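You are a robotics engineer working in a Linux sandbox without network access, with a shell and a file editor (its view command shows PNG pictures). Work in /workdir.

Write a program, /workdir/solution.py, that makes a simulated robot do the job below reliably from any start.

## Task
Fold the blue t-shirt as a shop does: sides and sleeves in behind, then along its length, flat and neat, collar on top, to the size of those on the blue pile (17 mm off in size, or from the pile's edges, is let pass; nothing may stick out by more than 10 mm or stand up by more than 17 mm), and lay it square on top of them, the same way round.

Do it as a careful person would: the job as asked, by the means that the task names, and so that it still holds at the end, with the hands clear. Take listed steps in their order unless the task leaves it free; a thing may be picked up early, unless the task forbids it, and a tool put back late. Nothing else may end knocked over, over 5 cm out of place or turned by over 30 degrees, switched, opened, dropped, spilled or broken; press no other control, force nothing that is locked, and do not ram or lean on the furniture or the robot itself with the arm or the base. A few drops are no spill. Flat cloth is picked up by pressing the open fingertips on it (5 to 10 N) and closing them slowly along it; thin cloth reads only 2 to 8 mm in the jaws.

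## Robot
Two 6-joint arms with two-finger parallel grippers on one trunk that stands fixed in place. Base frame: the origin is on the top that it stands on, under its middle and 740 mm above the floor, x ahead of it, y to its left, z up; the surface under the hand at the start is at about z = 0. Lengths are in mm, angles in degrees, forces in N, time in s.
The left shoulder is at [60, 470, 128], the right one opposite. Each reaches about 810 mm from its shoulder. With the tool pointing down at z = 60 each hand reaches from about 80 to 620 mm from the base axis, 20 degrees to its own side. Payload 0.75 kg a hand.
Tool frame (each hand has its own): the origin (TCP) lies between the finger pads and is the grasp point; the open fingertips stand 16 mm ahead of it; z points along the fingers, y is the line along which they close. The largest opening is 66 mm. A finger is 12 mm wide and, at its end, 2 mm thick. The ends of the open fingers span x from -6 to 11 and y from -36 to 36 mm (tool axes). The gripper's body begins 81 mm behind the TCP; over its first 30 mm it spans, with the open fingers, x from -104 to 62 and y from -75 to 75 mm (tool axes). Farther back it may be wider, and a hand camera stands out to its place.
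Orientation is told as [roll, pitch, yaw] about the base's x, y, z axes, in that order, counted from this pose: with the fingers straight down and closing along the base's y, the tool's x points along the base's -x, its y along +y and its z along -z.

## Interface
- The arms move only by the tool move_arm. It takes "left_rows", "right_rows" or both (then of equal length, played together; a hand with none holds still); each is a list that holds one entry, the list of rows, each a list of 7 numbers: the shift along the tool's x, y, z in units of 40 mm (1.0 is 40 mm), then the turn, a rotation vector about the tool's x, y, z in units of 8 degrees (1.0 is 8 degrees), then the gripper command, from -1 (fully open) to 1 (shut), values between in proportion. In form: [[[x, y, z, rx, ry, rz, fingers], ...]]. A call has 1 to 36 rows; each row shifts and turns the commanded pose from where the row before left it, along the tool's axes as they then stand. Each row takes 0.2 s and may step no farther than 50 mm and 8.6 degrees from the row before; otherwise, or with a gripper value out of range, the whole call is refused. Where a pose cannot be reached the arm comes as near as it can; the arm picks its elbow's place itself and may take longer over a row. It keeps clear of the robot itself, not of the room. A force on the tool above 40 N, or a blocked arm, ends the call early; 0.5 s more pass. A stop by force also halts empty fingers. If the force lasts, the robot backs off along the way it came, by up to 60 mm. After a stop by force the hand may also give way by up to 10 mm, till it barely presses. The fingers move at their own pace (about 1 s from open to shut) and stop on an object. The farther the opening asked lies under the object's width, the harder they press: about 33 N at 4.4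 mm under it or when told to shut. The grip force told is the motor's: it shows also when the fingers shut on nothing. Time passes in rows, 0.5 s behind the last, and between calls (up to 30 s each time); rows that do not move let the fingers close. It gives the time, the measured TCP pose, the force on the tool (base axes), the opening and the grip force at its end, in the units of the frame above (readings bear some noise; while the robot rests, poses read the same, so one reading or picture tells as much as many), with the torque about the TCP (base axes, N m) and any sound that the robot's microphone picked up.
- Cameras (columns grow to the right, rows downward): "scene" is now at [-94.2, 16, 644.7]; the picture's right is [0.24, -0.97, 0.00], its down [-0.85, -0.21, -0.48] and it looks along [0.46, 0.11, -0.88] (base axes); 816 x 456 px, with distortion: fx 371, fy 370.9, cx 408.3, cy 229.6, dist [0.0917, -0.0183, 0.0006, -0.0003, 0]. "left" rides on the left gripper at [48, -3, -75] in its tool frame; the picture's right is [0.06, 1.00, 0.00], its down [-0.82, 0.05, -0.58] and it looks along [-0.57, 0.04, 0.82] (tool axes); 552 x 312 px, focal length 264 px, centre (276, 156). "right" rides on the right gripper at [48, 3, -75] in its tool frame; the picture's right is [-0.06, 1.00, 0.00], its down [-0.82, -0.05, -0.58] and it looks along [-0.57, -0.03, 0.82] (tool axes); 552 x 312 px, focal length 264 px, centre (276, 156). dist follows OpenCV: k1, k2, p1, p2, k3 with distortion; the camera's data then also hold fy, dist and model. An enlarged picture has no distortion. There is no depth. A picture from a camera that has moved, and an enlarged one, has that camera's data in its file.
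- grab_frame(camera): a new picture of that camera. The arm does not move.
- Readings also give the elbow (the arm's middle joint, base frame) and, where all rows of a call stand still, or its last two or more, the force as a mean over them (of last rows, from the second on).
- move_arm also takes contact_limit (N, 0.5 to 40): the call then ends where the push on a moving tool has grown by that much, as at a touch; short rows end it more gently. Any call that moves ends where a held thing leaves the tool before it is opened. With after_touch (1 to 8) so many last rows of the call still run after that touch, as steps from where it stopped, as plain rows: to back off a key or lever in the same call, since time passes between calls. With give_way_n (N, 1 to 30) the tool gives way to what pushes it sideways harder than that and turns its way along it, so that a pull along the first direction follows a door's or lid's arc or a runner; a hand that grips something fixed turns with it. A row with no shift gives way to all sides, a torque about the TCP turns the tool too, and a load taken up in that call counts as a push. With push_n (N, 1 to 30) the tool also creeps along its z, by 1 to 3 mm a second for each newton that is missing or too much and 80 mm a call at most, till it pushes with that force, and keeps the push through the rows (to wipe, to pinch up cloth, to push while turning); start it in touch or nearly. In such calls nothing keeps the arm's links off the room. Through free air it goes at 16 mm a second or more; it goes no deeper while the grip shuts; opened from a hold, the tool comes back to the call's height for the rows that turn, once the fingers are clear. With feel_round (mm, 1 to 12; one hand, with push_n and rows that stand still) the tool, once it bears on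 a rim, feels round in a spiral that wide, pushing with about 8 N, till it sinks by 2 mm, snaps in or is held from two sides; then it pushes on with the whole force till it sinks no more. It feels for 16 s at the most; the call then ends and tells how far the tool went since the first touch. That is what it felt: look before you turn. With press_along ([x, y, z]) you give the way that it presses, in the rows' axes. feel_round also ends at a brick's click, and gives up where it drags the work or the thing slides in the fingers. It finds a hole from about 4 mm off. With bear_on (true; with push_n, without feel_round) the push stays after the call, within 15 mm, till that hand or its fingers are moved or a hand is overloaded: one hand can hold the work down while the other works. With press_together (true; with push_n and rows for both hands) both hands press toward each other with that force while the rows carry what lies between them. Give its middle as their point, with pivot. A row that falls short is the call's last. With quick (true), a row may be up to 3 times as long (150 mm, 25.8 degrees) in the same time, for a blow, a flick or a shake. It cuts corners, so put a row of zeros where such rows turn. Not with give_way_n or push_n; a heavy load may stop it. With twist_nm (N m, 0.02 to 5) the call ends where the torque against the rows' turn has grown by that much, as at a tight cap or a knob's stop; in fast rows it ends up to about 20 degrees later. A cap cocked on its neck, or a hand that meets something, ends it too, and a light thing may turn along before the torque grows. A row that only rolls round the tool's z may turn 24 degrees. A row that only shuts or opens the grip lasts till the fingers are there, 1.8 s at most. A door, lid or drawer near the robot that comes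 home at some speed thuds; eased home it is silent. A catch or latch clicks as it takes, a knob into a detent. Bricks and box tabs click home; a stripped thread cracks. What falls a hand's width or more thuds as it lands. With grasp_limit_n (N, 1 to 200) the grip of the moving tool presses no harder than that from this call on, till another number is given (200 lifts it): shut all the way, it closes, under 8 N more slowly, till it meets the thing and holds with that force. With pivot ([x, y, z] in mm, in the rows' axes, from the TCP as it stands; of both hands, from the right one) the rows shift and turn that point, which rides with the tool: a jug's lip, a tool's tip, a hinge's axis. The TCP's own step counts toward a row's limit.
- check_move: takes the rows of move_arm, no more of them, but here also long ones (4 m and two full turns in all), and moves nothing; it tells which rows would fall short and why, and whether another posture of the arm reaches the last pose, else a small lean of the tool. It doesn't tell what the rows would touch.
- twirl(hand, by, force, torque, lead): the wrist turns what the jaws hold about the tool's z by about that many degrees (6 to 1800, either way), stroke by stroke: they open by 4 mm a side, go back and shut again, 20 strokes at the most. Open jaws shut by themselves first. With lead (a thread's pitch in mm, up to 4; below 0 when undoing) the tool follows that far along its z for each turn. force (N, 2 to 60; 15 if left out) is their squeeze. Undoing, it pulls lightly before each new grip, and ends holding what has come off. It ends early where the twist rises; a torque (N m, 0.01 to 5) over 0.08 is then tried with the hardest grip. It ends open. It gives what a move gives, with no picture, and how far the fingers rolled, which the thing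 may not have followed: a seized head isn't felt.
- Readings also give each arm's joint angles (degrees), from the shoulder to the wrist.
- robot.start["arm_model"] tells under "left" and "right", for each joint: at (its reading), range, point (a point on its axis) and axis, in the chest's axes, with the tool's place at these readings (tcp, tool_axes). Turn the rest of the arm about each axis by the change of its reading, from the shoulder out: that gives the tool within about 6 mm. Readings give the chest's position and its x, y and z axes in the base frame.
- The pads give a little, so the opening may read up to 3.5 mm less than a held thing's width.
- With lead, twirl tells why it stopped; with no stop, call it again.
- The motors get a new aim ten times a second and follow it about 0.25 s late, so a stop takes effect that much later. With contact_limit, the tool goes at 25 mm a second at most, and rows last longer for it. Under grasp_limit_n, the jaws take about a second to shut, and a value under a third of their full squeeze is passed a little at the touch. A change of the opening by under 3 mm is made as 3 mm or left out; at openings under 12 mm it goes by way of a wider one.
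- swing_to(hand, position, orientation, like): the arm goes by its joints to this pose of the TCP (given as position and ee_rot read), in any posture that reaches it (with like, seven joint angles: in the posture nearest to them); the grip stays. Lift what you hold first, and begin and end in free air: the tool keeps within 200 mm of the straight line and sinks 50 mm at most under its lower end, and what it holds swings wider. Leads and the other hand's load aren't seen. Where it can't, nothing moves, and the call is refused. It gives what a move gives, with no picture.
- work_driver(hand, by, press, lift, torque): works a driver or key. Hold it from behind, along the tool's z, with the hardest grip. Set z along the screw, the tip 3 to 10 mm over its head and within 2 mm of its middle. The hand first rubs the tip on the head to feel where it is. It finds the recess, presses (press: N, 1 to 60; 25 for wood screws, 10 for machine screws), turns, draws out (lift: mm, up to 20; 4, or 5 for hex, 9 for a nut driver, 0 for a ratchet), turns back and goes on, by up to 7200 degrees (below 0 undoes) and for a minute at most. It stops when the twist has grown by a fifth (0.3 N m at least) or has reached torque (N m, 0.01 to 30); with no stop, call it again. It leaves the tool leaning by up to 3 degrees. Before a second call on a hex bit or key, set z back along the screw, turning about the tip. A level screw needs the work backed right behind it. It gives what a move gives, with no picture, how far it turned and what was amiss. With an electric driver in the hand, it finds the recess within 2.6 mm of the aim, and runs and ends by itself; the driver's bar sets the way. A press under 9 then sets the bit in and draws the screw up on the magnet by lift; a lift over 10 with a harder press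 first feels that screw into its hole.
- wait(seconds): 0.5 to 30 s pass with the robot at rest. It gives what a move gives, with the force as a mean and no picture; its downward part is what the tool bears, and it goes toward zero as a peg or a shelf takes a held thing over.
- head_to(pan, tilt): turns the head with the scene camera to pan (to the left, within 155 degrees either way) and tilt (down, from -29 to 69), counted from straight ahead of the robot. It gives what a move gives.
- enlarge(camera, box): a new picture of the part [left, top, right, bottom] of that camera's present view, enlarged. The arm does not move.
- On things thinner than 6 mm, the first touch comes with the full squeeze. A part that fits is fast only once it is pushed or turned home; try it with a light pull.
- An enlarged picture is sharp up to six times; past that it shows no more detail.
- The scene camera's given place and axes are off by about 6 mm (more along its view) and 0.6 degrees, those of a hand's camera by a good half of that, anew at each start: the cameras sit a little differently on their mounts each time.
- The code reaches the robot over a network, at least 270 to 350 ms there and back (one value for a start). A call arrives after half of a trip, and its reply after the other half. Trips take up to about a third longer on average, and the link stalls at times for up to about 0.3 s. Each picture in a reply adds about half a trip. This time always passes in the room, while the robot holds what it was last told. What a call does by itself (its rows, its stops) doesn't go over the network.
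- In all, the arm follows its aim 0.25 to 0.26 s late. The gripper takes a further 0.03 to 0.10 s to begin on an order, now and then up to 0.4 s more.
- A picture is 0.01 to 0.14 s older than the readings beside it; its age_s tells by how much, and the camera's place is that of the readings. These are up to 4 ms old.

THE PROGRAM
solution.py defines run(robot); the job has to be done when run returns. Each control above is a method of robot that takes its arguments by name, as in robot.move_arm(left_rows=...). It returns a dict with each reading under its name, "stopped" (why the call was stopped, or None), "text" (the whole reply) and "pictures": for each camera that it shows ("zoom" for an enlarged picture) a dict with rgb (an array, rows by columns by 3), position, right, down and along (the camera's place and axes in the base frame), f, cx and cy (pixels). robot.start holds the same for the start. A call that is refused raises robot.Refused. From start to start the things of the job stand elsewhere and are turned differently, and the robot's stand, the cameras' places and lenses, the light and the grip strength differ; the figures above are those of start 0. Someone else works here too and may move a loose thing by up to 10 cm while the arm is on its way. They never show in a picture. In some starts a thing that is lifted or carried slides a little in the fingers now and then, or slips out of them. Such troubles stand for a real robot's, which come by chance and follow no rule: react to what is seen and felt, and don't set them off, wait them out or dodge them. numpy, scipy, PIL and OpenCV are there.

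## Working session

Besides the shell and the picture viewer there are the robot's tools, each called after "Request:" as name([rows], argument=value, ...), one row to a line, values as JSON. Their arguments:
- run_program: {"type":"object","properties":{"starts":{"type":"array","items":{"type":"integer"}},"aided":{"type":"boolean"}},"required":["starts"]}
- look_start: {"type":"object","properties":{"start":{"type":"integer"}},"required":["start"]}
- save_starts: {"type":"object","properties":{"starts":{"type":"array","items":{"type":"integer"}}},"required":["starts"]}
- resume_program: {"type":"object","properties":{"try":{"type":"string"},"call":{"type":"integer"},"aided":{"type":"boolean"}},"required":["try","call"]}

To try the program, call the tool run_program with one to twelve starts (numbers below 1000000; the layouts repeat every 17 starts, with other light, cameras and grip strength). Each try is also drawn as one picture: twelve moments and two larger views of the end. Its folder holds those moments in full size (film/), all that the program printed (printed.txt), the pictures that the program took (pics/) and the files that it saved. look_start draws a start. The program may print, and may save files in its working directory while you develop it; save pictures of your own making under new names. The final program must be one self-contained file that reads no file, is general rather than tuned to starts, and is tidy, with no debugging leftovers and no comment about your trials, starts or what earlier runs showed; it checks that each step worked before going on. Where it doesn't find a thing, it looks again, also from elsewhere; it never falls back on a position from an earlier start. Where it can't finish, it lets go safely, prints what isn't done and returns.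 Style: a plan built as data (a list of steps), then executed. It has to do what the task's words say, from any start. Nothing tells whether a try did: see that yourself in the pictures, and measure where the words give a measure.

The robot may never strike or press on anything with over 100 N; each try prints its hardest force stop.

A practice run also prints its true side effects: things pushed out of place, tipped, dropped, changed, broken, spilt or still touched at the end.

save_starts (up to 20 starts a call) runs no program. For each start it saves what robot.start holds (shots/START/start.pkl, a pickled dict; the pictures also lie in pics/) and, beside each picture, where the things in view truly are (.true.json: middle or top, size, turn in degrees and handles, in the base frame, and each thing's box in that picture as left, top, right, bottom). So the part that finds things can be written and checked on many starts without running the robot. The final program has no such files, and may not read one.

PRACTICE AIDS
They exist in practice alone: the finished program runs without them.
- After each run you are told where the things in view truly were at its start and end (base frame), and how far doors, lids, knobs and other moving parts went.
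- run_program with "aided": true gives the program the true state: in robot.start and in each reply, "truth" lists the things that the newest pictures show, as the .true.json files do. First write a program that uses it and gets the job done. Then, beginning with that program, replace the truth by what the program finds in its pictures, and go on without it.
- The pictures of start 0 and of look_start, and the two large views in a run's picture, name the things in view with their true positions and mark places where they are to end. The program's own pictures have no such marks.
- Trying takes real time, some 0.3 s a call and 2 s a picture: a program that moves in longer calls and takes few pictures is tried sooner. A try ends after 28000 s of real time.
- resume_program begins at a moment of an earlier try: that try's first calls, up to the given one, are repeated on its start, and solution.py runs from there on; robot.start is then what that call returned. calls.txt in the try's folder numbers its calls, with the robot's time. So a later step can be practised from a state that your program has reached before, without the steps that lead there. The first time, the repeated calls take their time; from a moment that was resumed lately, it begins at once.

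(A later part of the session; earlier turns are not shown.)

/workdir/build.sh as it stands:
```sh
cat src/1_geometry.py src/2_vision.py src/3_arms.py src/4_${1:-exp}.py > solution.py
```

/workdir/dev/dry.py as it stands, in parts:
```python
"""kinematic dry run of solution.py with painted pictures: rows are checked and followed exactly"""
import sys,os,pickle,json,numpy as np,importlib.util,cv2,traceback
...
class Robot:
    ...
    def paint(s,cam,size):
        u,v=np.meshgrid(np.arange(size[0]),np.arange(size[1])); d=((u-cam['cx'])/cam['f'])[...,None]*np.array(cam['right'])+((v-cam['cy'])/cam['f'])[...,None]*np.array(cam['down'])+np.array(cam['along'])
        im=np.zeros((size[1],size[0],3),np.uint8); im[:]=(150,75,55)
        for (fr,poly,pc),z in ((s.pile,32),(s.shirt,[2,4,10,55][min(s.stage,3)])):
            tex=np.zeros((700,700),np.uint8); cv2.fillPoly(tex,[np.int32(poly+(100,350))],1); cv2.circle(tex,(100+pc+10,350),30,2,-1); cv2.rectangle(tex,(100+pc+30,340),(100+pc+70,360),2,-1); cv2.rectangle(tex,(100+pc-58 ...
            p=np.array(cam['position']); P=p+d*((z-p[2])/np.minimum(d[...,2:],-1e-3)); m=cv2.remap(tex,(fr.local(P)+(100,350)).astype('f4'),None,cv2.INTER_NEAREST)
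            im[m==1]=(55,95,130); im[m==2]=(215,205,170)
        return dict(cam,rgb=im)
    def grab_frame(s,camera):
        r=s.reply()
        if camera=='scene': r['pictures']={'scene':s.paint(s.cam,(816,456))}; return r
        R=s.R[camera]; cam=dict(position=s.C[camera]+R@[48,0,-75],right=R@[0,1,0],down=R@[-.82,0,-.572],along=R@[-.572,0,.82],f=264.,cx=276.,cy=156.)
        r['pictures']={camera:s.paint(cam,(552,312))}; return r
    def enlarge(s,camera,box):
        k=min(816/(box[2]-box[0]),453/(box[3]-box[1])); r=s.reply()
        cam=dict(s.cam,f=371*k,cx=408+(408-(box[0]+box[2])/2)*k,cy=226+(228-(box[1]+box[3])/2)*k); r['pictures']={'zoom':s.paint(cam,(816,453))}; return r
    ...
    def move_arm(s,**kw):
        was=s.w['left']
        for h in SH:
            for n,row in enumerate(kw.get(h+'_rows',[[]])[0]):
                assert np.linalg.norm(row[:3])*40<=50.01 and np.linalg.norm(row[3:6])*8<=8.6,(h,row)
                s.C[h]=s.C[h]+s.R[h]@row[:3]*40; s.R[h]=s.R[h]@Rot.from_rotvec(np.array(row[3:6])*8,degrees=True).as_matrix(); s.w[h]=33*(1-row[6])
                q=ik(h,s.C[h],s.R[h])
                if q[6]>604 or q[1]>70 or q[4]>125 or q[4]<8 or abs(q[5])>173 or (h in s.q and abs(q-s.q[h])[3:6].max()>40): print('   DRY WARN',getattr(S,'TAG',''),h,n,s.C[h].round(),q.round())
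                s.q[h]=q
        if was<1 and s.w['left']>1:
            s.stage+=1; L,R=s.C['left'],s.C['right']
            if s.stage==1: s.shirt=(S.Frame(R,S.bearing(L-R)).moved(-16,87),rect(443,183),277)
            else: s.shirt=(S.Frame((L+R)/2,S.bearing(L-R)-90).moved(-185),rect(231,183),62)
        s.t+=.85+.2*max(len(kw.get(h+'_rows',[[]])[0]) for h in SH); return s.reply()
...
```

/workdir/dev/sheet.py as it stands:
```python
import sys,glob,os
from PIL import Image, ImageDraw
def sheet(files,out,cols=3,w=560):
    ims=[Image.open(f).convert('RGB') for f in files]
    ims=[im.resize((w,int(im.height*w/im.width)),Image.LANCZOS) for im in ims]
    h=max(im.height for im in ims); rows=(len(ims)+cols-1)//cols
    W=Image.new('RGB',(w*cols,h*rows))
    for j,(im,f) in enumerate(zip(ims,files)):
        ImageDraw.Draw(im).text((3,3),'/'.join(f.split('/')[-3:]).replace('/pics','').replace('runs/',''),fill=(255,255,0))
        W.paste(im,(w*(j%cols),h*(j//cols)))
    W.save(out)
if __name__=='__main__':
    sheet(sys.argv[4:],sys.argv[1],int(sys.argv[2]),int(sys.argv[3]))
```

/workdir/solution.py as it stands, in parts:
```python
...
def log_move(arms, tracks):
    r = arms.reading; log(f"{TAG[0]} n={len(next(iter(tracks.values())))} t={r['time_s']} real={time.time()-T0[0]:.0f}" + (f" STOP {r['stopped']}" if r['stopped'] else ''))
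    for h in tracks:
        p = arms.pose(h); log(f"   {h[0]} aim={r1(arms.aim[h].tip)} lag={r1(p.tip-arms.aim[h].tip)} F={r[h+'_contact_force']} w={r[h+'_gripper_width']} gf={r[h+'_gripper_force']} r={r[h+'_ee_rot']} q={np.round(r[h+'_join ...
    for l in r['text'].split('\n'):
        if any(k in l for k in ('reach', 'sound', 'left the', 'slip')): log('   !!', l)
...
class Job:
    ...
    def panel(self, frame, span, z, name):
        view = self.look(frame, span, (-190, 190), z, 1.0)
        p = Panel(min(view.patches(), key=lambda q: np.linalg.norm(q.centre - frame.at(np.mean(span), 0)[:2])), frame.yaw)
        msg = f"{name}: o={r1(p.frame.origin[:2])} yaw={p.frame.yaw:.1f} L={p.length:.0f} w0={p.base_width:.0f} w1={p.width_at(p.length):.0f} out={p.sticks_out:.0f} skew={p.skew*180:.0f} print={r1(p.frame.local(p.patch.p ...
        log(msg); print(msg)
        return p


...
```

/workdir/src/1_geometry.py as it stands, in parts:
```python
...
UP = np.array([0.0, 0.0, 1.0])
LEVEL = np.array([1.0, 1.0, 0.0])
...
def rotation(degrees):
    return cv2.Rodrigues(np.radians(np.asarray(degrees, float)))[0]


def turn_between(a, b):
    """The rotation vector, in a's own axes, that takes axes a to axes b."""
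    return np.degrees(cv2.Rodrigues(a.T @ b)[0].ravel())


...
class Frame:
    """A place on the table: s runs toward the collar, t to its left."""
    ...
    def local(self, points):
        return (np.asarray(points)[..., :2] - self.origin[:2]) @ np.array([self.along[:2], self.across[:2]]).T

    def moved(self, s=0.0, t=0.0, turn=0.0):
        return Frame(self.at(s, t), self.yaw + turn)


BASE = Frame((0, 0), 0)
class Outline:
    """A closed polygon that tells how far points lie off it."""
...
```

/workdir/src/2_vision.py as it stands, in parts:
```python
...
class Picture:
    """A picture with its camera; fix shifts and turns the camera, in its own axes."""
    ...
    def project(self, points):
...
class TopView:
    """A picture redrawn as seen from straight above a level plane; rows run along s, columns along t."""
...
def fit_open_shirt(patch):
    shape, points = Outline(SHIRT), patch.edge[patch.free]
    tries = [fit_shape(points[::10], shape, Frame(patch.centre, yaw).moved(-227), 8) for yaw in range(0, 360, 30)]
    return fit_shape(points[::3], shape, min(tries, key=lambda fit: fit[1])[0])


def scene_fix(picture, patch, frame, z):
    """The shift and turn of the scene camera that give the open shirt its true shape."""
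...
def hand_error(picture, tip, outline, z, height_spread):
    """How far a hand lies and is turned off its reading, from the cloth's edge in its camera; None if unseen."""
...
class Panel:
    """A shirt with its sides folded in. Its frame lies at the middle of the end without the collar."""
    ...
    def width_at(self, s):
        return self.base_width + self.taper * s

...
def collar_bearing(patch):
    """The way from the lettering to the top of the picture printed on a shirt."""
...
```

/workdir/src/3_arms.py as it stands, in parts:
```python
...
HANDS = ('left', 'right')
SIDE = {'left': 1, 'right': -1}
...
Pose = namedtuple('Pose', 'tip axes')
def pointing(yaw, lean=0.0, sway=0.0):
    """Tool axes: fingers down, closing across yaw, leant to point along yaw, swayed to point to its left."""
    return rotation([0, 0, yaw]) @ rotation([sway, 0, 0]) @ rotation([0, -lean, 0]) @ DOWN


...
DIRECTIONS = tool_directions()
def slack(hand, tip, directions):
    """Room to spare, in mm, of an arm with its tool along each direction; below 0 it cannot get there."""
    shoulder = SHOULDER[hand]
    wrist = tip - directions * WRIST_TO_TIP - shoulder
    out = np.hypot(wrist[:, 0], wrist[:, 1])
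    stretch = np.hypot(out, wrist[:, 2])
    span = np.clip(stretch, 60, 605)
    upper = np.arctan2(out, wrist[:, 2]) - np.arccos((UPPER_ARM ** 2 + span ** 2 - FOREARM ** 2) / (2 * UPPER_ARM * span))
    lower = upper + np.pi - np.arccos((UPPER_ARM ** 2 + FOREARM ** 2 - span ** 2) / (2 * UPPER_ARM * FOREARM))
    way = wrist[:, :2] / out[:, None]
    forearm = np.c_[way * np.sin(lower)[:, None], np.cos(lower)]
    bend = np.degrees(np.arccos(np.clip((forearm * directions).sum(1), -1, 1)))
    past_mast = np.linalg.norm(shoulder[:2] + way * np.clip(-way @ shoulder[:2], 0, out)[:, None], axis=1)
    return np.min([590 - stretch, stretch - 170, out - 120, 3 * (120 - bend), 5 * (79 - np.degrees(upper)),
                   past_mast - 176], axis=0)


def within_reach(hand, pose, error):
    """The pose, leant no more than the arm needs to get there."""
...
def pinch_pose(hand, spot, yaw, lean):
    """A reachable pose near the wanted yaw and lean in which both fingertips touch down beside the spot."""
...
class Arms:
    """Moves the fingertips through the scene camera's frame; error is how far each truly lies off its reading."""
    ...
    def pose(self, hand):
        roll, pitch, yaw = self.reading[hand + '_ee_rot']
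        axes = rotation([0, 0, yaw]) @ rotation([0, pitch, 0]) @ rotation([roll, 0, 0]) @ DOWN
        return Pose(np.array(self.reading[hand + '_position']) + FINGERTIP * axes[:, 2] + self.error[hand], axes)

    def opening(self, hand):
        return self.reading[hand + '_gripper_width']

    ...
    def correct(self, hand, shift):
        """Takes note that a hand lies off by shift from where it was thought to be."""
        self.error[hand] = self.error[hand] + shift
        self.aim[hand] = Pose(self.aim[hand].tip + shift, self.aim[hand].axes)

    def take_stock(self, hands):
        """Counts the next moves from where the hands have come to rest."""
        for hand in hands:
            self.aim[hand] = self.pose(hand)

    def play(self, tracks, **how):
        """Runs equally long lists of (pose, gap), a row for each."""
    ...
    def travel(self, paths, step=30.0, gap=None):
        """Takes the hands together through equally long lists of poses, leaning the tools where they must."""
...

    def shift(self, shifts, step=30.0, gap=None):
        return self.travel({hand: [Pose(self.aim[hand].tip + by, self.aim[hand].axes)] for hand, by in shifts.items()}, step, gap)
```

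```bash
cd /workdir; ls runs/008_start1; head -c 2500 runs/008_start1/calls.txt; echo; tail -c 900 runs/008_start1/printed.txt
```

```text
calls.txt
film
film.png
fix.pkl
log.txt
pics
printed.txt
solution.py
1 1.3 s head_to
2 4.7 s move_arm
3 5.0 s grab_frame
4 5.6 s enlarge
5 6.1 s enlarge
6 10.0 s move_arm
7 13.2 s move_arm
8 14.4 s move_arm
9 14.7 s grab_frame
10 15.1 s grab_frame
11 16.3 s move_arm
12 16.6 s grab_frame
13 17.0 s grab_frame
14 18.4 s move_arm
15 20.8 s move_arm
16 21.1 s grab_frame
17 21.5 s grab_frame
18 28.7 s move_arm
19 29.0 s grab_frame
20 29.4 s grab_frame
21 31.0 s move_arm
22 32.2 s move_arm
23 36.1 s move_arm
24 38.7 s move_arm
25 41.7 s move_arm
26 43.9 s move_arm
27 45.3 s move_arm
28 49.2 s move_arm
29 49.5 s enlarge
30 53.1 s move_arm
31 54.3 s move_arm
32 54.6 s grab_frame
33 55.1 s grab_frame
34 56.4 s move_arm
35 56.7 s grab_frame
36 57.2 s grab_frame
37 58.5 s move_arm
38 60.9 s move_arm
39 61.2 s grab_frame
40 61.6 s grab_frame
41 68.8 s move_arm
42 69.1 s grab_frame
43 69.5 s grab_frame
44 71.6 s move_arm
45 72.8 s move_arm
46 75.6 s move_arm
47 75.9 s grab_frame
48 76.3 s enlarge
49 80.3 s move_arm
50 80.6 s grab_frame
51 82.5 s move_arm
52 82.7 s grab_frame
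53 85.7 s move_arm
54 86.0 s enlarge
55 87.3 s move_arm
56 88.8 s move_arm
57 90.2 s move_arm
58 93.6 s move_arm
59 93.8 s enlarge

variant 1 {'grip': (22, 30, 38), 'f': 6, 'sway': 25, 'dl': 12, 'x2': 0}
w [2.9, 5.0]
strip: o=[121.7, 92.3] yaw=-1.2 L=442 w0=189 w1=185 out=2 skew=-13 print=[280.2, -4.7]
w [3.6, 2.9]
hem 433
packet: o=[195.9, 106.3] yaw=-7.2 L=254 w0=294 w1=237 out=18 skew=-0 print=[109.9, -19.5]
```

```bash
cd /workdir; grep -l "push" runs/00[2-6]*/printed.txt runs/00[2-6]*/log.txt 2>/dev/null | head; grep -h -i -E "push|command|crept|creep" runs/00[2-8]*/printed.txt runs/00[2-8]*/log.txt 2>/dev/null | cut -c1-260 | sort | uniq -c | sort -rn | head -12; head -c 1800 runs/002_start0/printed.txt
```

```text
runs/002_start0/printed.txt
      2    !! stopped in row 3 (left hand): the held thing left the tool; the commanded pose is now the measured one
      1 raise n=3 t=120.6 real=710 STOP stopped in row 3 (left hand): the held thing left the tool; the commanded pose is now the measured one
      1 push n=8 {'push_n': 7} real=16.0 cmd=[('left', [464.7, 285.5, 25.0])] t=11.7 stop=None pics=[]
      1 park n=14 t=98.4 real=680 STOP stopped in row 14 (right hand): the arm was blocked; the commanded pose is now the measured one
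      1 lay n=27 t=135.3 real=736 STOP stopped in row 27 (left hand): the force on the tool passed its limit at 47 N (the readings are from after the stop); the commanded pose is now the measured one
      1 lay n=11 t=127.4 real=730 STOP stopped in row 9 (left hand): the force on the tool passed its limit at 44 N (the readings are from after the stop); the commanded pose is now the measured one
      1 close n=10 {'push_n': 7} real=49.4 cmd=[('left', [464.7, 285.5, 25.0])] t=17.9 stop=None pics=[]
      1 [7] close n=6 {} real=20.2 cmd={'left': ([469.5, 76.0, -9.2], [0.0, -0.0, 15.5], 0.0), 'right': ([90.5, -26.9, -9.2], [0.0, -24.0, -164.5], 0.0)} t=13.1 stop=stopped in row 2 (right hand): the held thing left the tool; the commanded pose is now the measured on
      1 [34] close n=6 {} real=3.2 cmd={'left': ([351.9, 187.5, -25.2], [-0.0, -25.0, -90.0], 0.0), 'right': ([350.5, 32.6, -3.3], [0.0, -25.0, 90.0], 0.0)} t=59.3 stop=stopped in row 3 (left hand): the force on the tool passed its limit at 43 N (the readings are from
      1 [33] close n=6 {} real=40.7 cmd={'left': ([349.9, 186.8, -11.2], [0.0, -25.0, -90.0], 0.0), 'right': ([351.9, 30.4, -9.7], [-0.0, -25.0, 90.0], 0.0)} t=57.7 stop=stopped in row 3 (left hand): the held thing left the tool; the commanded pose is now the measured
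      1 [32] close n=6 {} real=12.3 cmd={'left': ([350.9, 187.9, -11.2], [0.0, -25.0, -90.0], 0.0), 'right': ([352.4, 30.3, -6.2], [0.0, -25.0, 90.0], 0.0)} t=52.8 stop=stopped in row 3 (left hand): the force on the tool passed its limit at 40 N (the readings are from
      1 [32] close n=6 {} real=11.2 cmd={'left': ([349.8, 187.4, -11.2], [0.0, -25.0, -90.0], 0.0), 'right': ([349.5, 32.6, -0.2], [0.0, -25.0, 90.0], 0.0)} t=51.5 stop=stopped in row 1 (right hand): the held thing left the tool; the commanded pose is now the measured
[{'name': 'blue t-shirt', 'centre': [290.0, 169.0, 2.0], 'corners': [[374.0, 433.0, 3.0], [40.0, 306.0, 2.0], [80.0, -24.0, 2.0], [434.0, -68.0, 3.0]], 'top_z': 9.0, 'own_corners': [[40.0, 306.0, 2.0], [80.0, -24.0, 2.0], [434.0, -68.0, 3.0], [374.0, 433.0, 3.0]], 'lies_open': 1.0, 'neck': [491.0, 193.0, 2.0]}, {'name': 'folded blue t-shirt', 'centre': [136.0, -213.0, 31.0], 'size': [189.0, 229.0, 21.0], 'yaw': -72.0, 'tilt': 0, 'foot_top_z': [21.0, 42.0]}, {'name': 'folded blue t-shirt', 'centre': [150.0, -214.0, 10.0], 'size': [189.0, 229.0, 21.0], 'yaw': -74.0, 'tilt': 0, 'foot_top_z': [-2.0, 22.0]}]
time_s: 1.3
left_position: [316.0, 381.1, 308.8]
left_ee_rot: [0.2, 0.7, -0.1]
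left_contact_force: [-2.5, 0.9, -3.3]
left_wrist_torque: [0.0, -0.2, 0.04]
left_gripper_width: 66.0
left_gripper_force: 0.0
left_joint angles: [19.1, -14.4, 0.0, 89.9, 0.1, 105.2, 19.0]
left_elbow: [44.1, 474.8, 433.1]
right_position: [395.5, -469.3, 203.3]
right_ee_rot: [0.1, 0.8, -0.1]
right_contact_force: [1.1, -0.2, 2.0]
right_wrist_torque: [-0.09, 0.1, -0.01]
right_gripper_width: 66.0
right_gripper_force: 0.2
right_joint angles: [0.0, -3.8, 0.0, 99.2, 0.1, 85.4, 0.1]
right_elbow: [100.0, -469.9, 431.1]
chest position: [-0.1, -0.1, 127.9]
chest axes: [[1.0, 0.0, 0.0], [0.0, 1.0, 0.0], [0.0, 0.0, 1.0]]
head pan, tilt: [4.9, 62.0]
still n=1 {} real=1.2 cmd=[('left', [316.0, 381.3, 308.8]), ('right', [395.6, -469.7, 203.4])] t=3.0 stop=None pics=[]
   left p=[316.0, 381.1, 308.9] r=[0.2, 0.7, -0.1] F=[-1.5, 0.5, -1.7] w=66.0 gf=0.1 q=[19.1, -14.4, 0.0, 89.9, 0.1, 105.3, 19.0]
   right p=[395.5, -469.3, 203.3] r=[0.1, 0.8, -0.1] F=[1.3, -0.1, 0.9] w=66.0 gf=0.2 q=[0.0, -3.8, 0.0, 99.2, 0.1, 85.4, 0.1]
still n=1 {} real=0.9 cmd=[('left', [316.0, 381.3, 308.8]), ('right', [395.6, -469.7, 203.4])
```

```bash
cd /workdir; ls runs/005_start1/pics | tr '\n' ' '; python3 dev/sheet.py /tmp/s.png 3 600 runs/005_start1/film/0[6-9]*.png runs/005_start1/film/1*.png
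```

```text
000_left.json 000_left.png 000_right.json 000_right.png 000_scene.json 000_scene.png 006_left.json 006_left.png 007_right.json 007_right.png 010_left.json 010_left.png 011_right.json 011_right.png 015_scene.json 015_scene.png 017_scene.json 017_scene.png 019_scene.json 019_scene.png 021_scene.json 021_scene.png 022_left.json 022_left.png 023_right.json 023_right.png 028_scene.json 028_scene.png 029_zoom.json 029_zoom.png 037_left.json 037_left.png 038_right.json 038_right.png 041_left.json 041_left.png 042_right.json 042_right.png 046_scene.json 046_scene.png 048_scene.json 048_scene.png 049_left.json 049_left.png 050_right.json 050_right.png 055_scene.json 055_scene.png 056_zoom.json 056_zoom.png 
```

View /tmp/s.png

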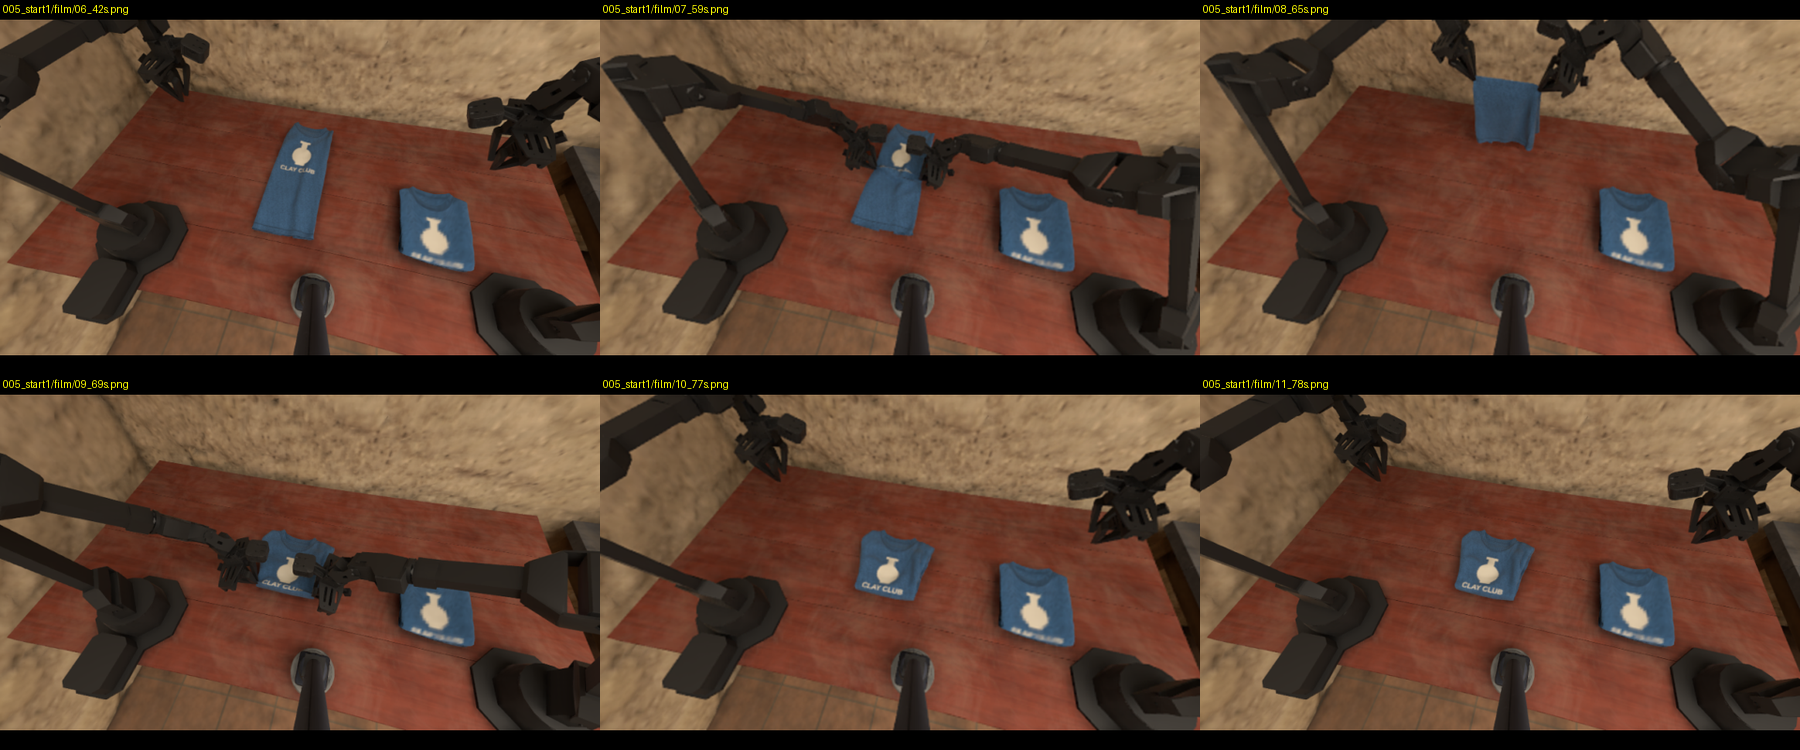

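```bash
cd /workdir; cp src/4_exp.py dev/exp5.py; python3 - <<'EOF'
s=open('src/3_arms.py').read()
s=s.replace('''    def shift(self, shifts''','''    def arrive(self, goals, within=2.5, tries=3):
        """Makes up for what the soft joints left short of the goals."""
        for _ in range(tries):
            self.take_stock(goals)
            off = {hand: [goal] for hand, goal in goals.items() if np.linalg.norm(goal.tip - self.aim[hand].tip) > within}
            if not off:
                return True
            self.travel(off, 15)
        self.take_stock(goals)
        return False

    def shift(self, shifts''')
open('src/3_arms.py','w').write(s)
EOF
cat > src/4_exp.py <<'EOF'


import time, pickle
LOG = open('log.txt', 'w'); TAG = ['']; T0 = [time.time()]; RAW = []
def log(*a): print(*a, file=LOG, flush=True)
def tag(s): TAG[0] = s
def r1(a): return np.round(a, 1).tolist()
def log_move(arms, tracks):
    r = arms.reading; log(f"{TAG[0]} n={len(next(iter(tracks.values())))} t={r['time_s']} real={time.time()-T0[0]:.0f}" + (f" STOP {r['stopped']}" if r['stopped'] else ''))
    for h in tracks:
        p = arms.pose(h); log(f"   {h[0]} aim={r1(arms.aim[h].tip)} lag={r1(p.tip-arms.aim[h].tip)} F={r[h+'_contact_force']} w={r[h+'_gripper_width']} gf={r[h+'_gripper_force']} r={r[h+'_ee_rot']} q={np.round(r[h+'_joint angles']).astype(int).tolist()}")
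    for l in r['text'].split('\n'):
        if any(k in l for k in ('reach', 'sound', 'left the', 'slip')): log('   !!', l)
class Spy:
    def __init__(self, robot): self.robot, self.start, self.Refused = robot, robot.start, robot.Refused; RAW.append(('start', '', {}, {k: v for k, v in robot.start.items() if k != 'pictures'}))
    def __getattr__(self, name):
        def call(**kw):
            r = getattr(self.robot, name)(**kw); RAW.append((name, TAG[0], kw, {k: v for k, v in r.items() if k != 'pictures'})); return r
        return call
LAY = [(136,-213),(253,-287),(182,-240),(108,-236),(192,-231),(168,-257),(214,-211),(250,-201),(169,-247),(201,-236),(212,-159),(134,-231),(263,-305),(160,-218),(100,-195),(246,-283),(72,-223)]
LAY2 = [(290,169),(291,87),(279,216),(299,110),(276,220),(277,122),(293,178),(289,208),(306,121),(286,111),(284,219),(288,166),(271,131),(262,162),(276,171),(276,142),(248,188)]

class Job:
    def __init__(self, robot):
        self.robot, self.arms, self.fix = robot, Arms(robot), np.zeros(6)
        self.whole = None

    def look(self, frame=BASE, span_s=(-140, 670), span_t=(-520, 560), z=2.0, cell=2.0):
        if self.whole is None:
            self.whole = self.robot.grab_frame(camera='scene')['pictures']['scene']
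        corners = Picture(self.whole).project(np.array([frame.at(s, t, z) for s in span_s for t in span_t]))
        size = self.whole['rgb'].shape[1::-1]
        box = np.r_[np.clip(corners.min(0) - 8, 0, size), np.clip(corners.max(0) + 8, 0, size)]
        self.picture = Picture(self.robot.enlarge(camera='scene', box=[int(v) for v in box])['pictures']['zoom'], self.fix)
        return TopView(self.picture, frame, span_s, span_t, z, cell)

    def park(self):
        tag('park')
        a = self.arms
        a.travel({h: [Pose(a.aim[h].tip * LEVEL + max(a.aim[h].tip[2], 140) * UP, a.aim[h].axes), Pose(np.array([340.0, 440 * SIDE[h], 220]), pointing(-90 * SIDE[h]))] for h in HANDS}, 45)

    def hand_picture(self, hand):
        data = dict(self.robot.grab_frame(camera=hand)['pictures'][hand])
        data['position'] = np.asarray(data['position'], float) + self.arms.error[hand]
        return Picture(data)

    def squeeze(self, grips, gap, force, mode):
        a = self.arms
        down = np.mean([-grips[h].axes[2] for h in grips], axis=0)
        how = dict(push_n=force, press_along=[float(v) for v in down / np.linalg.norm(down)])
        def still(gaps): return {h: [(a.aim[h], w) for w in gaps] for h in grips}
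        for n in range(4):
            before = {h: a.pose(h).tip[2] for h in grips}
            tag('press'); a.play(still([gap] * (9 if n == 0 else 4)), **how)
            if n and all(before[h] - a.pose(h).tip[2] < 0.8 for h in grips): break
        self.held.update({h: a.pose(h).tip for h in grips})
        tag('close')
        if mode == 'A':
            a.play(still(list(np.linspace(gap, 0, int(gap / 15) + 2)[1:])), **how)
        else:
            a.play(still([0, 0]), grasp_limit_n=6, **how)
        tag('firm'); a.play(still([0]), grasp_limit_n=24)

    def pinch(self, grips, gap, outline, floor, thickness, force, mode, least):
        a, wanted = self.arms, dict(grips)
        grips = dict(grips); self.held = {}
        def over(height, hands=grips): return {h: Pose(grips[h].tip + height * UP, grips[h].axes) for h in hands}
        def path(*heights, hands=grips): return {h: [over(z)[h] for z in heights] for h in hands}
        tag('over'); a.travel(path(110, 60), 45, gap)
        for height in (34, 20):
            tag('hover'); a.travel(path(height), 20); a.take_stock(grips)
            for h in grips:
                e = hand_error(self.hand_picture(h), a.pose(h).tip, outline, floor + thickness / 2, 5)
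                log('   seen', h, None if e is None else r1(e), 'err', r1(a.error[h]))
                if e is not None:
                    a.correct(h, e[:3] * LEVEL)
                    level = np.cross(wanted[h].axes[:, 1], UP)
                    grips[h] = Pose(wanted[h].tip, rotation(-0.8 * np.clip(e[3:] @ level, -5, 5) * level) @ wanted[h].axes)
        todo, story = list(grips), []
        for attempt in range(3):
            tag('near'); a.travel(path(7, hands=todo), 8); a.arrive(over(7, todo), 4, 1)
            self.squeeze({h: grips[h] for h in todo}, gap, force + 2 * attempt, mode)
            a.take_stock(todo)
            for h in todo:
                a.correct(h, UP * (floor + thickness * .3 + (2.5 + 5 * np.tanh(-grips[h].axes[2, 0] * 5.7)) * -grips[h].axes[2, 0] - a.pose(h).tip[2]))
                self.hand_picture(h)
            story.append(' '.join(f"{h[0]}{a.opening(h)}/{a.reading[h + '_gripper_force']:.0f}" for h in todo))
            todo = [h for h in todo if a.opening(h) < least]
            if not todo or attempt == 2: break
            tag('reopen'); a.play({h: [(a.aim[h], 20)] for h in todo}, grasp_limit_n=200)
            a.shift({h: 60 * UP for h in todo}, 20); a.take_stock(todo)
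            for h in todo: grips[h] = Pose(grips[h].tip + (5, -10)[attempt] * grips[h].axes[:, 0] * LEVEL, grips[h].axes)
            a.travel(path(22, hands=todo), 10, gap); a.take_stock(todo)
        print('w', ' > '.join(story)); log('story', story)
        return min(a.opening(h) for h in grips) > .8

    def release(self, hands, gap, rise=50):
        a = self.arms
        tag('open'); a.play({h: [(a.aim[h], gap)] for h in hands}, grasp_limit_n=200)
        tag('up'); a.shift({h: rise * UP for h in hands}, 20)

    def snap(self): self.robot.grab_frame(camera='scene')

    def panel(self, frame, span, z, name):
        view = self.look(frame, span, (-190, 190), z, 1.0)
        p = Panel(min(view.patches(), key=lambda q: np.linalg.norm(q.centre - frame.at(np.mean(span), 0)[:2])), frame.yaw)
        msg = f"{name}: o={r1(p.frame.origin[:2])} yaw={p.frame.yaw:.1f} L={p.length:.0f} w0={p.base_width:.0f} w1={p.width_at(p.length):.0f} out={p.sticks_out:.0f} skew={p.skew*180:.0f}"
        log(msg); print(msg)
        return p


def run(robot):
    try: attempt(Spy(robot))
    finally: pickle.dump(RAW, open('raw.pkl', 'wb'))


def attempt(robot):
    j = Job(robot); a = j.arms
    robot.head_to(pan=0, tilt=64); j.park()
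    j.whole = robot.grab_frame(camera='scene')['pictures']['scene']; pic = Picture(j.whole)
    patches = TopView(pic, BASE, (-140, 670), (-520, 560), 2, 2).patches()
    shirt, miss = fit_open_shirt(patches[0]); around = patches[1].centre
    patch = j.look(shirt, (-20, 470), (-280, 280), 2, 1.5).patches()[0]
    shirt, miss = fit_open_shirt(patch); j.fix = scene_fix(j.picture, patch, shirt, 2)
    patch = TopView(Picture(j.picture.data, j.fix), shirt, (-20, 470), (-280, 280), 2, 1.5).patches()[0]
    shirt, miss2 = fit_open_shirt(patch)
    log('shirt', r1(shirt.origin), shirt.yaw, miss, miss2, 'fix', r1(j.fix))
    pp = j.look(Frame(around, 0), (-200, 170), (-170, 200), 32, 1).patches()
    pp = min(pp, key=lambda q: np.linalg.norm(q.centre - around)); pile = Panel(pp, collar_bearing(pp))
    log('pile', r1(pile.frame.at(pile.length / 2, 0)), pile.frame.yaw, pile.length, pile.width, r1(pile.frame.local(pp.print).mean(0)))
    k = int(np.argmin(np.linalg.norm(np.array(LAY2) - shirt.at(232, 0)[:2], axis=1) + np.linalg.norm(np.array(LAY) - pile.frame.at(pile.length / 2, 0)[:2], axis=1)))
    pickle.dump(j.fix, open('fix.pkl', 'wb'))
    V = VARIANTS.get(k, VARIANTS[None]); print(k, *V.values())
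    # sides
    grips = {'left': pinch_pose('left', shirt.at(400, -92, 2), shirt.yaw, 0), 'right': pinch_pose('right', shirt.at(24, -90, 2), shirt.yaw + 180, 15)}
    tag('turn'); a.travel({'left': [Pose(shirt.at(404, 60, 170), pointing(shirt.yaw))], 'right': [Pose(np.array([260., -80, 190]), pointing(120))]}, 45, 42)
    if not j.pinch(grips, 42, Outline(patch.corners), 0, 3, 6, V['mode'], 2.0): return
    s_at = {h: shirt.local(j.held[h])[0] for h in HANDS}; log('held', {h: r1(shirt.local(j.held[h])) for h in HANDS})
    W = Frame((125, 88), 0)
    axes = {h: rotation([0, 0, -shirt.yaw]) @ grips[h].axes for h in HANDS}
    def line(keys, step=30):
        paths = {h: [Pose(W.at(s_at[h] - (4 if h == 'left' else 0), t - 95 + (dl if h == 'left' else 0), z), axes[h]) for t, z, dl in keys] for h in HANDS}
        a.travel(paths, step); tag('arrive'); a.arrive({h: paths[h][-1] for h in HANDS}, 4, 2)
    tag('hang'); line([(80, 220, 0), (40, 372, 0), (8, 372, 16)], 35)
    tag('lay1'); line([(184, 180, 16)])
    tag('lay2'); line([(12, 12, 0)], 25)
    j.release(HANDS, 22); j.park()
    strip = j.panel(W, (-40, 490), 4, 'strip')
    # length
    gap, fold = V['gap'], strip.length - 235
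    lean = {'left': 40, 'right': 30}
    half = strip.width_at(fold) / 2 - V['inset']
    grips = {h: pinch_pose(h, strip.frame.at(fold, SIDE[h] * half, 8), strip.frame.yaw - 90 * SIDE[h], lean[h]) for h in HANDS}
    if not j.pinch(grips, gap, Outline(strip.patch.corners), 0, 8, 8, V['mode'], 4.0): return
    at = {h: strip.frame.local(j.held[h]) for h in HANDS}; log('held', {h: r1(at[h]) for h in HANDS}, 'fold', fold)
    mid = np.mean([at[h][0] for h in HANDS]); free = strip.length - mid - gap / 2
    def pair(F, s, z, more=0): return {h: Pose(F.at(s + (at[h][0] - mid) * 0, at[h][1], z), pointing(F.yaw - 90 * SIDE[h], lean[h] + SIDE[h] * more)) for h in HANDS}
    def go(keys, step=30, within=4):
        a.travel({h: [key[h] for key in keys] for h in HANDS}, step); tag('arrive')
        a.arrive({h: within_reach(h, keys[-1][h], a.error[h]) for h in HANDS}, within, 2)
    P = pile.frame.moved(pile.length / 2 - 116); top = 42
    def strain(pose): return np.linalg.norm(turn_between(pose.axes, within_reach('left', pose, a.error['left']).axes))
    short = next(d for d in range(0, 200, 5) if strain(pair(P, gap / 2 + d, top + 10, 5)['left']) < 22)
    aside = next(d for d in range(0, 200, 5) if slack('left', pair(P.moved(0, d), 245 + short, top + free - 8)['left'].tip - a.error['left'], DIRECTIONS).max() > 3)
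    print('short', short, 'aside', aside); log('short', short, 'aside', aside, 'P', r1(P.origin), P.yaw)
    Q = P.moved(short)
    tag('lift'); go([pair(strip.frame, mid, free + 75)]); j.look(strip.frame, (mid - 200, mid + 200), (-150, 150), 150, 2)
    tag('carry'); go([pair(Q.moved(0, aside), 245, top + free + 25, 10)]); j.snap()
    tag('lay'); go([pair(Q.moved(0, aside), 245, top + free - 8, 10), pair(Q.moved(0, aside * .3), gap / 2 + 110, top + 85, 10), pair(Q, gap / 2 + 35, top + 25, 8), pair(Q, gap / 2, top + 14, 5)], 22, 3)
    j.look(P, (-60, 320), (-170, 170), 55, 1.0)
    edge = P.local(np.mean([a.pose(h).tip for h in HANDS], axis=0)) - (gap / 2, np.mean([at[h][1] for h in HANDS])); log('edge', r1(edge))
    j.release(HANDS, 30); j.park()
    view = j.look(P, (-60, 380), (-190, 190), 45, 1.0)
    if edge[0] > 12:
        tag('turn'); grips = {'right': pinch_pose('right', P.at(edge[0] + 18, edge[1], top + 12), P.yaw + 90, 0)}
        if j.pinch(grips, 46, Outline(view.patches()[0].corners), top - 4, 8, 6, V['mode'], 1.5):
            start = a.aim['right']; goal = Pose(P.at(*(P.local(start.tip) - edge), top + 16), start.axes)
            tag('pull'); a.shift({'right': 32 * UP}, 15); a.take_stock(['right']); a.travel({'right': [goal]}, 12); a.arrive({'right': goal}, 3)
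            j.look(P, (-60, 320), (-170, 170), 55, 1.0)
        j.release(['right'], 30); j.park()
        j.look(P, (-60, 380), (-190, 190), 45, 1.0)
    log('time', a.reading['time_s'], 'real', round(time.time() - T0[0]))

VARIANTS = {None: dict(gap=64, inset=44, mode='A')}
for n, k in enumerate((1, 2, 4, 5, 6, 7, 8, 9, 10, 11, 3, 15)):
    VARIANTS[k] = dict(gap=(64, 64, 52)[n % 3], inset=(44, 30)[n // 2 % 2], mode='AB'[n % 2])
EOF
sh build.sh; sed -i 's/s.shirt=(S.Frame((L+R)\/2,S.bearing(L-R)-90).moved(-185),rect(231,183),62)/s.shirt=(S.Frame((L+R)\/2,S.bearing(L-R)-90).moved(-32),rect(231,183),62) if s.stage==2 else s.shirt/' dev/dry.py; sed -i 's/\[2,4,10,55\]/[2,4,50,50]/' dev/dry.py; time python3 dev/dry.py 1 3 5 11 12 16 2>&1 | cut -c1-200 | head -90
```

```text
===== 1
1 64 44 A
w l3.5/0 r3.5/0
strip: o=[130.6, 89.9] yaw=0.5 L=444 w0=183 w1=183 out=1 skew=-0
w l6/0 r6/0
short 0 aside 0
   DRY WARN ['carry'] left 14 [ 380. -230.  290.] [ -64.   51.   38. -109.    6.  116.  590.]
   DRY WARN ['lay'] left 0 [ 379. -230.  270.] [-65.  51.  38. -41.   6.  50. 590.]
===== 3
3 64 30 A
w l3.5/0 r3.5/0
strip: o=[133.3, 91.6] yaw=0.3 L=443 w0=184 w1=183 out=1 skew=-1
w l6/0 r6/0
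short 70 aside 0
w r9/0
===== 5
5 64 30 B
w l3.5/0 r3.5/0
strip: o=[131.5, 89.6] yaw=1.1 L=443 w0=183 w1=183 out=1 skew=0
w l6/0 r6/0
short 0 aside 0
===== 11
11 64 44 B
w l3.5/0 r3.5/0
strip: o=[130.9, 89.7] yaw=1.1 L=444 w0=183 w1=183 out=1 skew=-0
w l6/0 r6/0
short 35 aside 0
w r9/0
===== 12
12 64 44 A
w l3.5/0 r3.5/0
strip: o=[131.4, 90.0] yaw=0.9 L=443 w0=183 w1=183 out=1 skew=0
w l6/0 r6/0
short 0 aside 100
   DRY WARN ['carry'] left 13 [ 431. -192.  290.] [ -59.   47.   45. -128.    8.  144.  580.]
   DRY WARN ['carry'] left 14 [ 435. -209.  288.] [ -61.   54.   36. -177.    9. -167.  592.]
   DRY WARN ['lay'] left 0 [ 435. -208.  270.] [ -60.   54.   38. -149.   10.  165.  590.]
===== 16
16 64 44 A
w l3.5/0 r3.5/0
strip: o=[135.3, 91.2] yaw=0.7 L=443 w0=184 w1=184 out=1 skew=-0
w l6/0 r6/0
short 175 aside 0
w r9/0
real	0m9.299s
user	0m8.184s
sys	0m0.981s
```

```bash
cd /workdir; python3 - <<'EOF'
s=open('src/3_arms.py').read()
s=s.replace("3 * (120 - bend), 5 * (79","3 * (120 - bend), 2 * (bend - 16), 5 * (79")
open('src/3_arms.py','w').write(s)
s=open('src/4_exp.py').read()
s=s.replace("(1, 2, 4, 5, 6, 7, 8, 9, 10, 11, 3, 15)","(0, 1, 2, 3, 4, 5, 7, 8, 9, 10, 14, 16)")
s=s.replace("top + 10, 5)['left']) < 22","top + 10, 5)['left']) < 28")
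open('src/4_exp.py','w').write(s)
EOF
sh build.sh; python3 dev/dry.py 0 1 2 3 4 5 7 8 9 10 14 16 2>&1 | cut -c1-200 | grep -v -E "^w |^strip|^=====" | tr '\n' '|'
```

```text
0 64 44 A|short 90 aside 0|1 64 44 B|short 0 aside 0|   DRY WARN ['carry'] left 13 [ 375. -199.  292.] [-65.  41.  52.  39.   1. -28. 568.]|   DRY WARN ['carry'] left 14 [ 376. -215.  290.] [ -67.   46.   47.  130.    9. -118.  576.]|   DRY WARN ['lay'] left 1 [ 380. -230.  275.] [ -64.   52.   42. -152.   11.  162.  585.]|2 52 30 A|short 20 aside 0|3 64 30 B|short 55 aside 0|4 64 44 A|short 0 aside 0|5 52 44 B|short 0 aside 0|7 64 30 A|short 0 aside 0|8 64 30 B|short 0 aside 0|9 52 44 A|short 0 aside 0|10 64 44 B|short 0 aside 0|14 64 30 A|short 70 aside 0|16 52 30 B|short 165 aside 0|
```

```bash
cd /workdir; python3 - <<'EOF'
s=open('src/3_arms.py').read()
s=s.replace("3 * (120 - bend), 2 * (bend - 16), 5 * (79","3 * (120 - bend), 2 * (droop - 10), 5 * (79")
s=s.replace("    past_mast = np","    droop = np.degrees(np.arctan2((way * directions[:, :2]).sum(1), directions[:, 2]) % (2 * np.pi) - lower)\n    past_mast = np")
open('src/3_arms.py','w').write(s)
EOF
sh build.sh; python3 dev/dry.py 0 1 2 3 4 5 7 8 9 10 12 14 16 2>&1 | cut -c1-200 | grep -v -E "^w |^strip|^=====" | tr '\n' '|'
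```

```text
0 64 44 A|short 90 aside 0|1 64 44 B|short 0 aside 15|2 52 30 A|short 20 aside 0|3 64 30 B|short 55 aside 0|4 64 44 A|short 0 aside 0|5 52 44 B|short 0 aside 5|7 64 30 A|short 0 aside 0|8 64 30 B|short 0 aside 0|9 52 44 A|short 0 aside 0|10 64 44 B|short 0 aside 0|12 64 44 A|short 0 aside 130|14 64 30 A|short 70 aside 0|16 52 30 B|short 165 aside 0|
```

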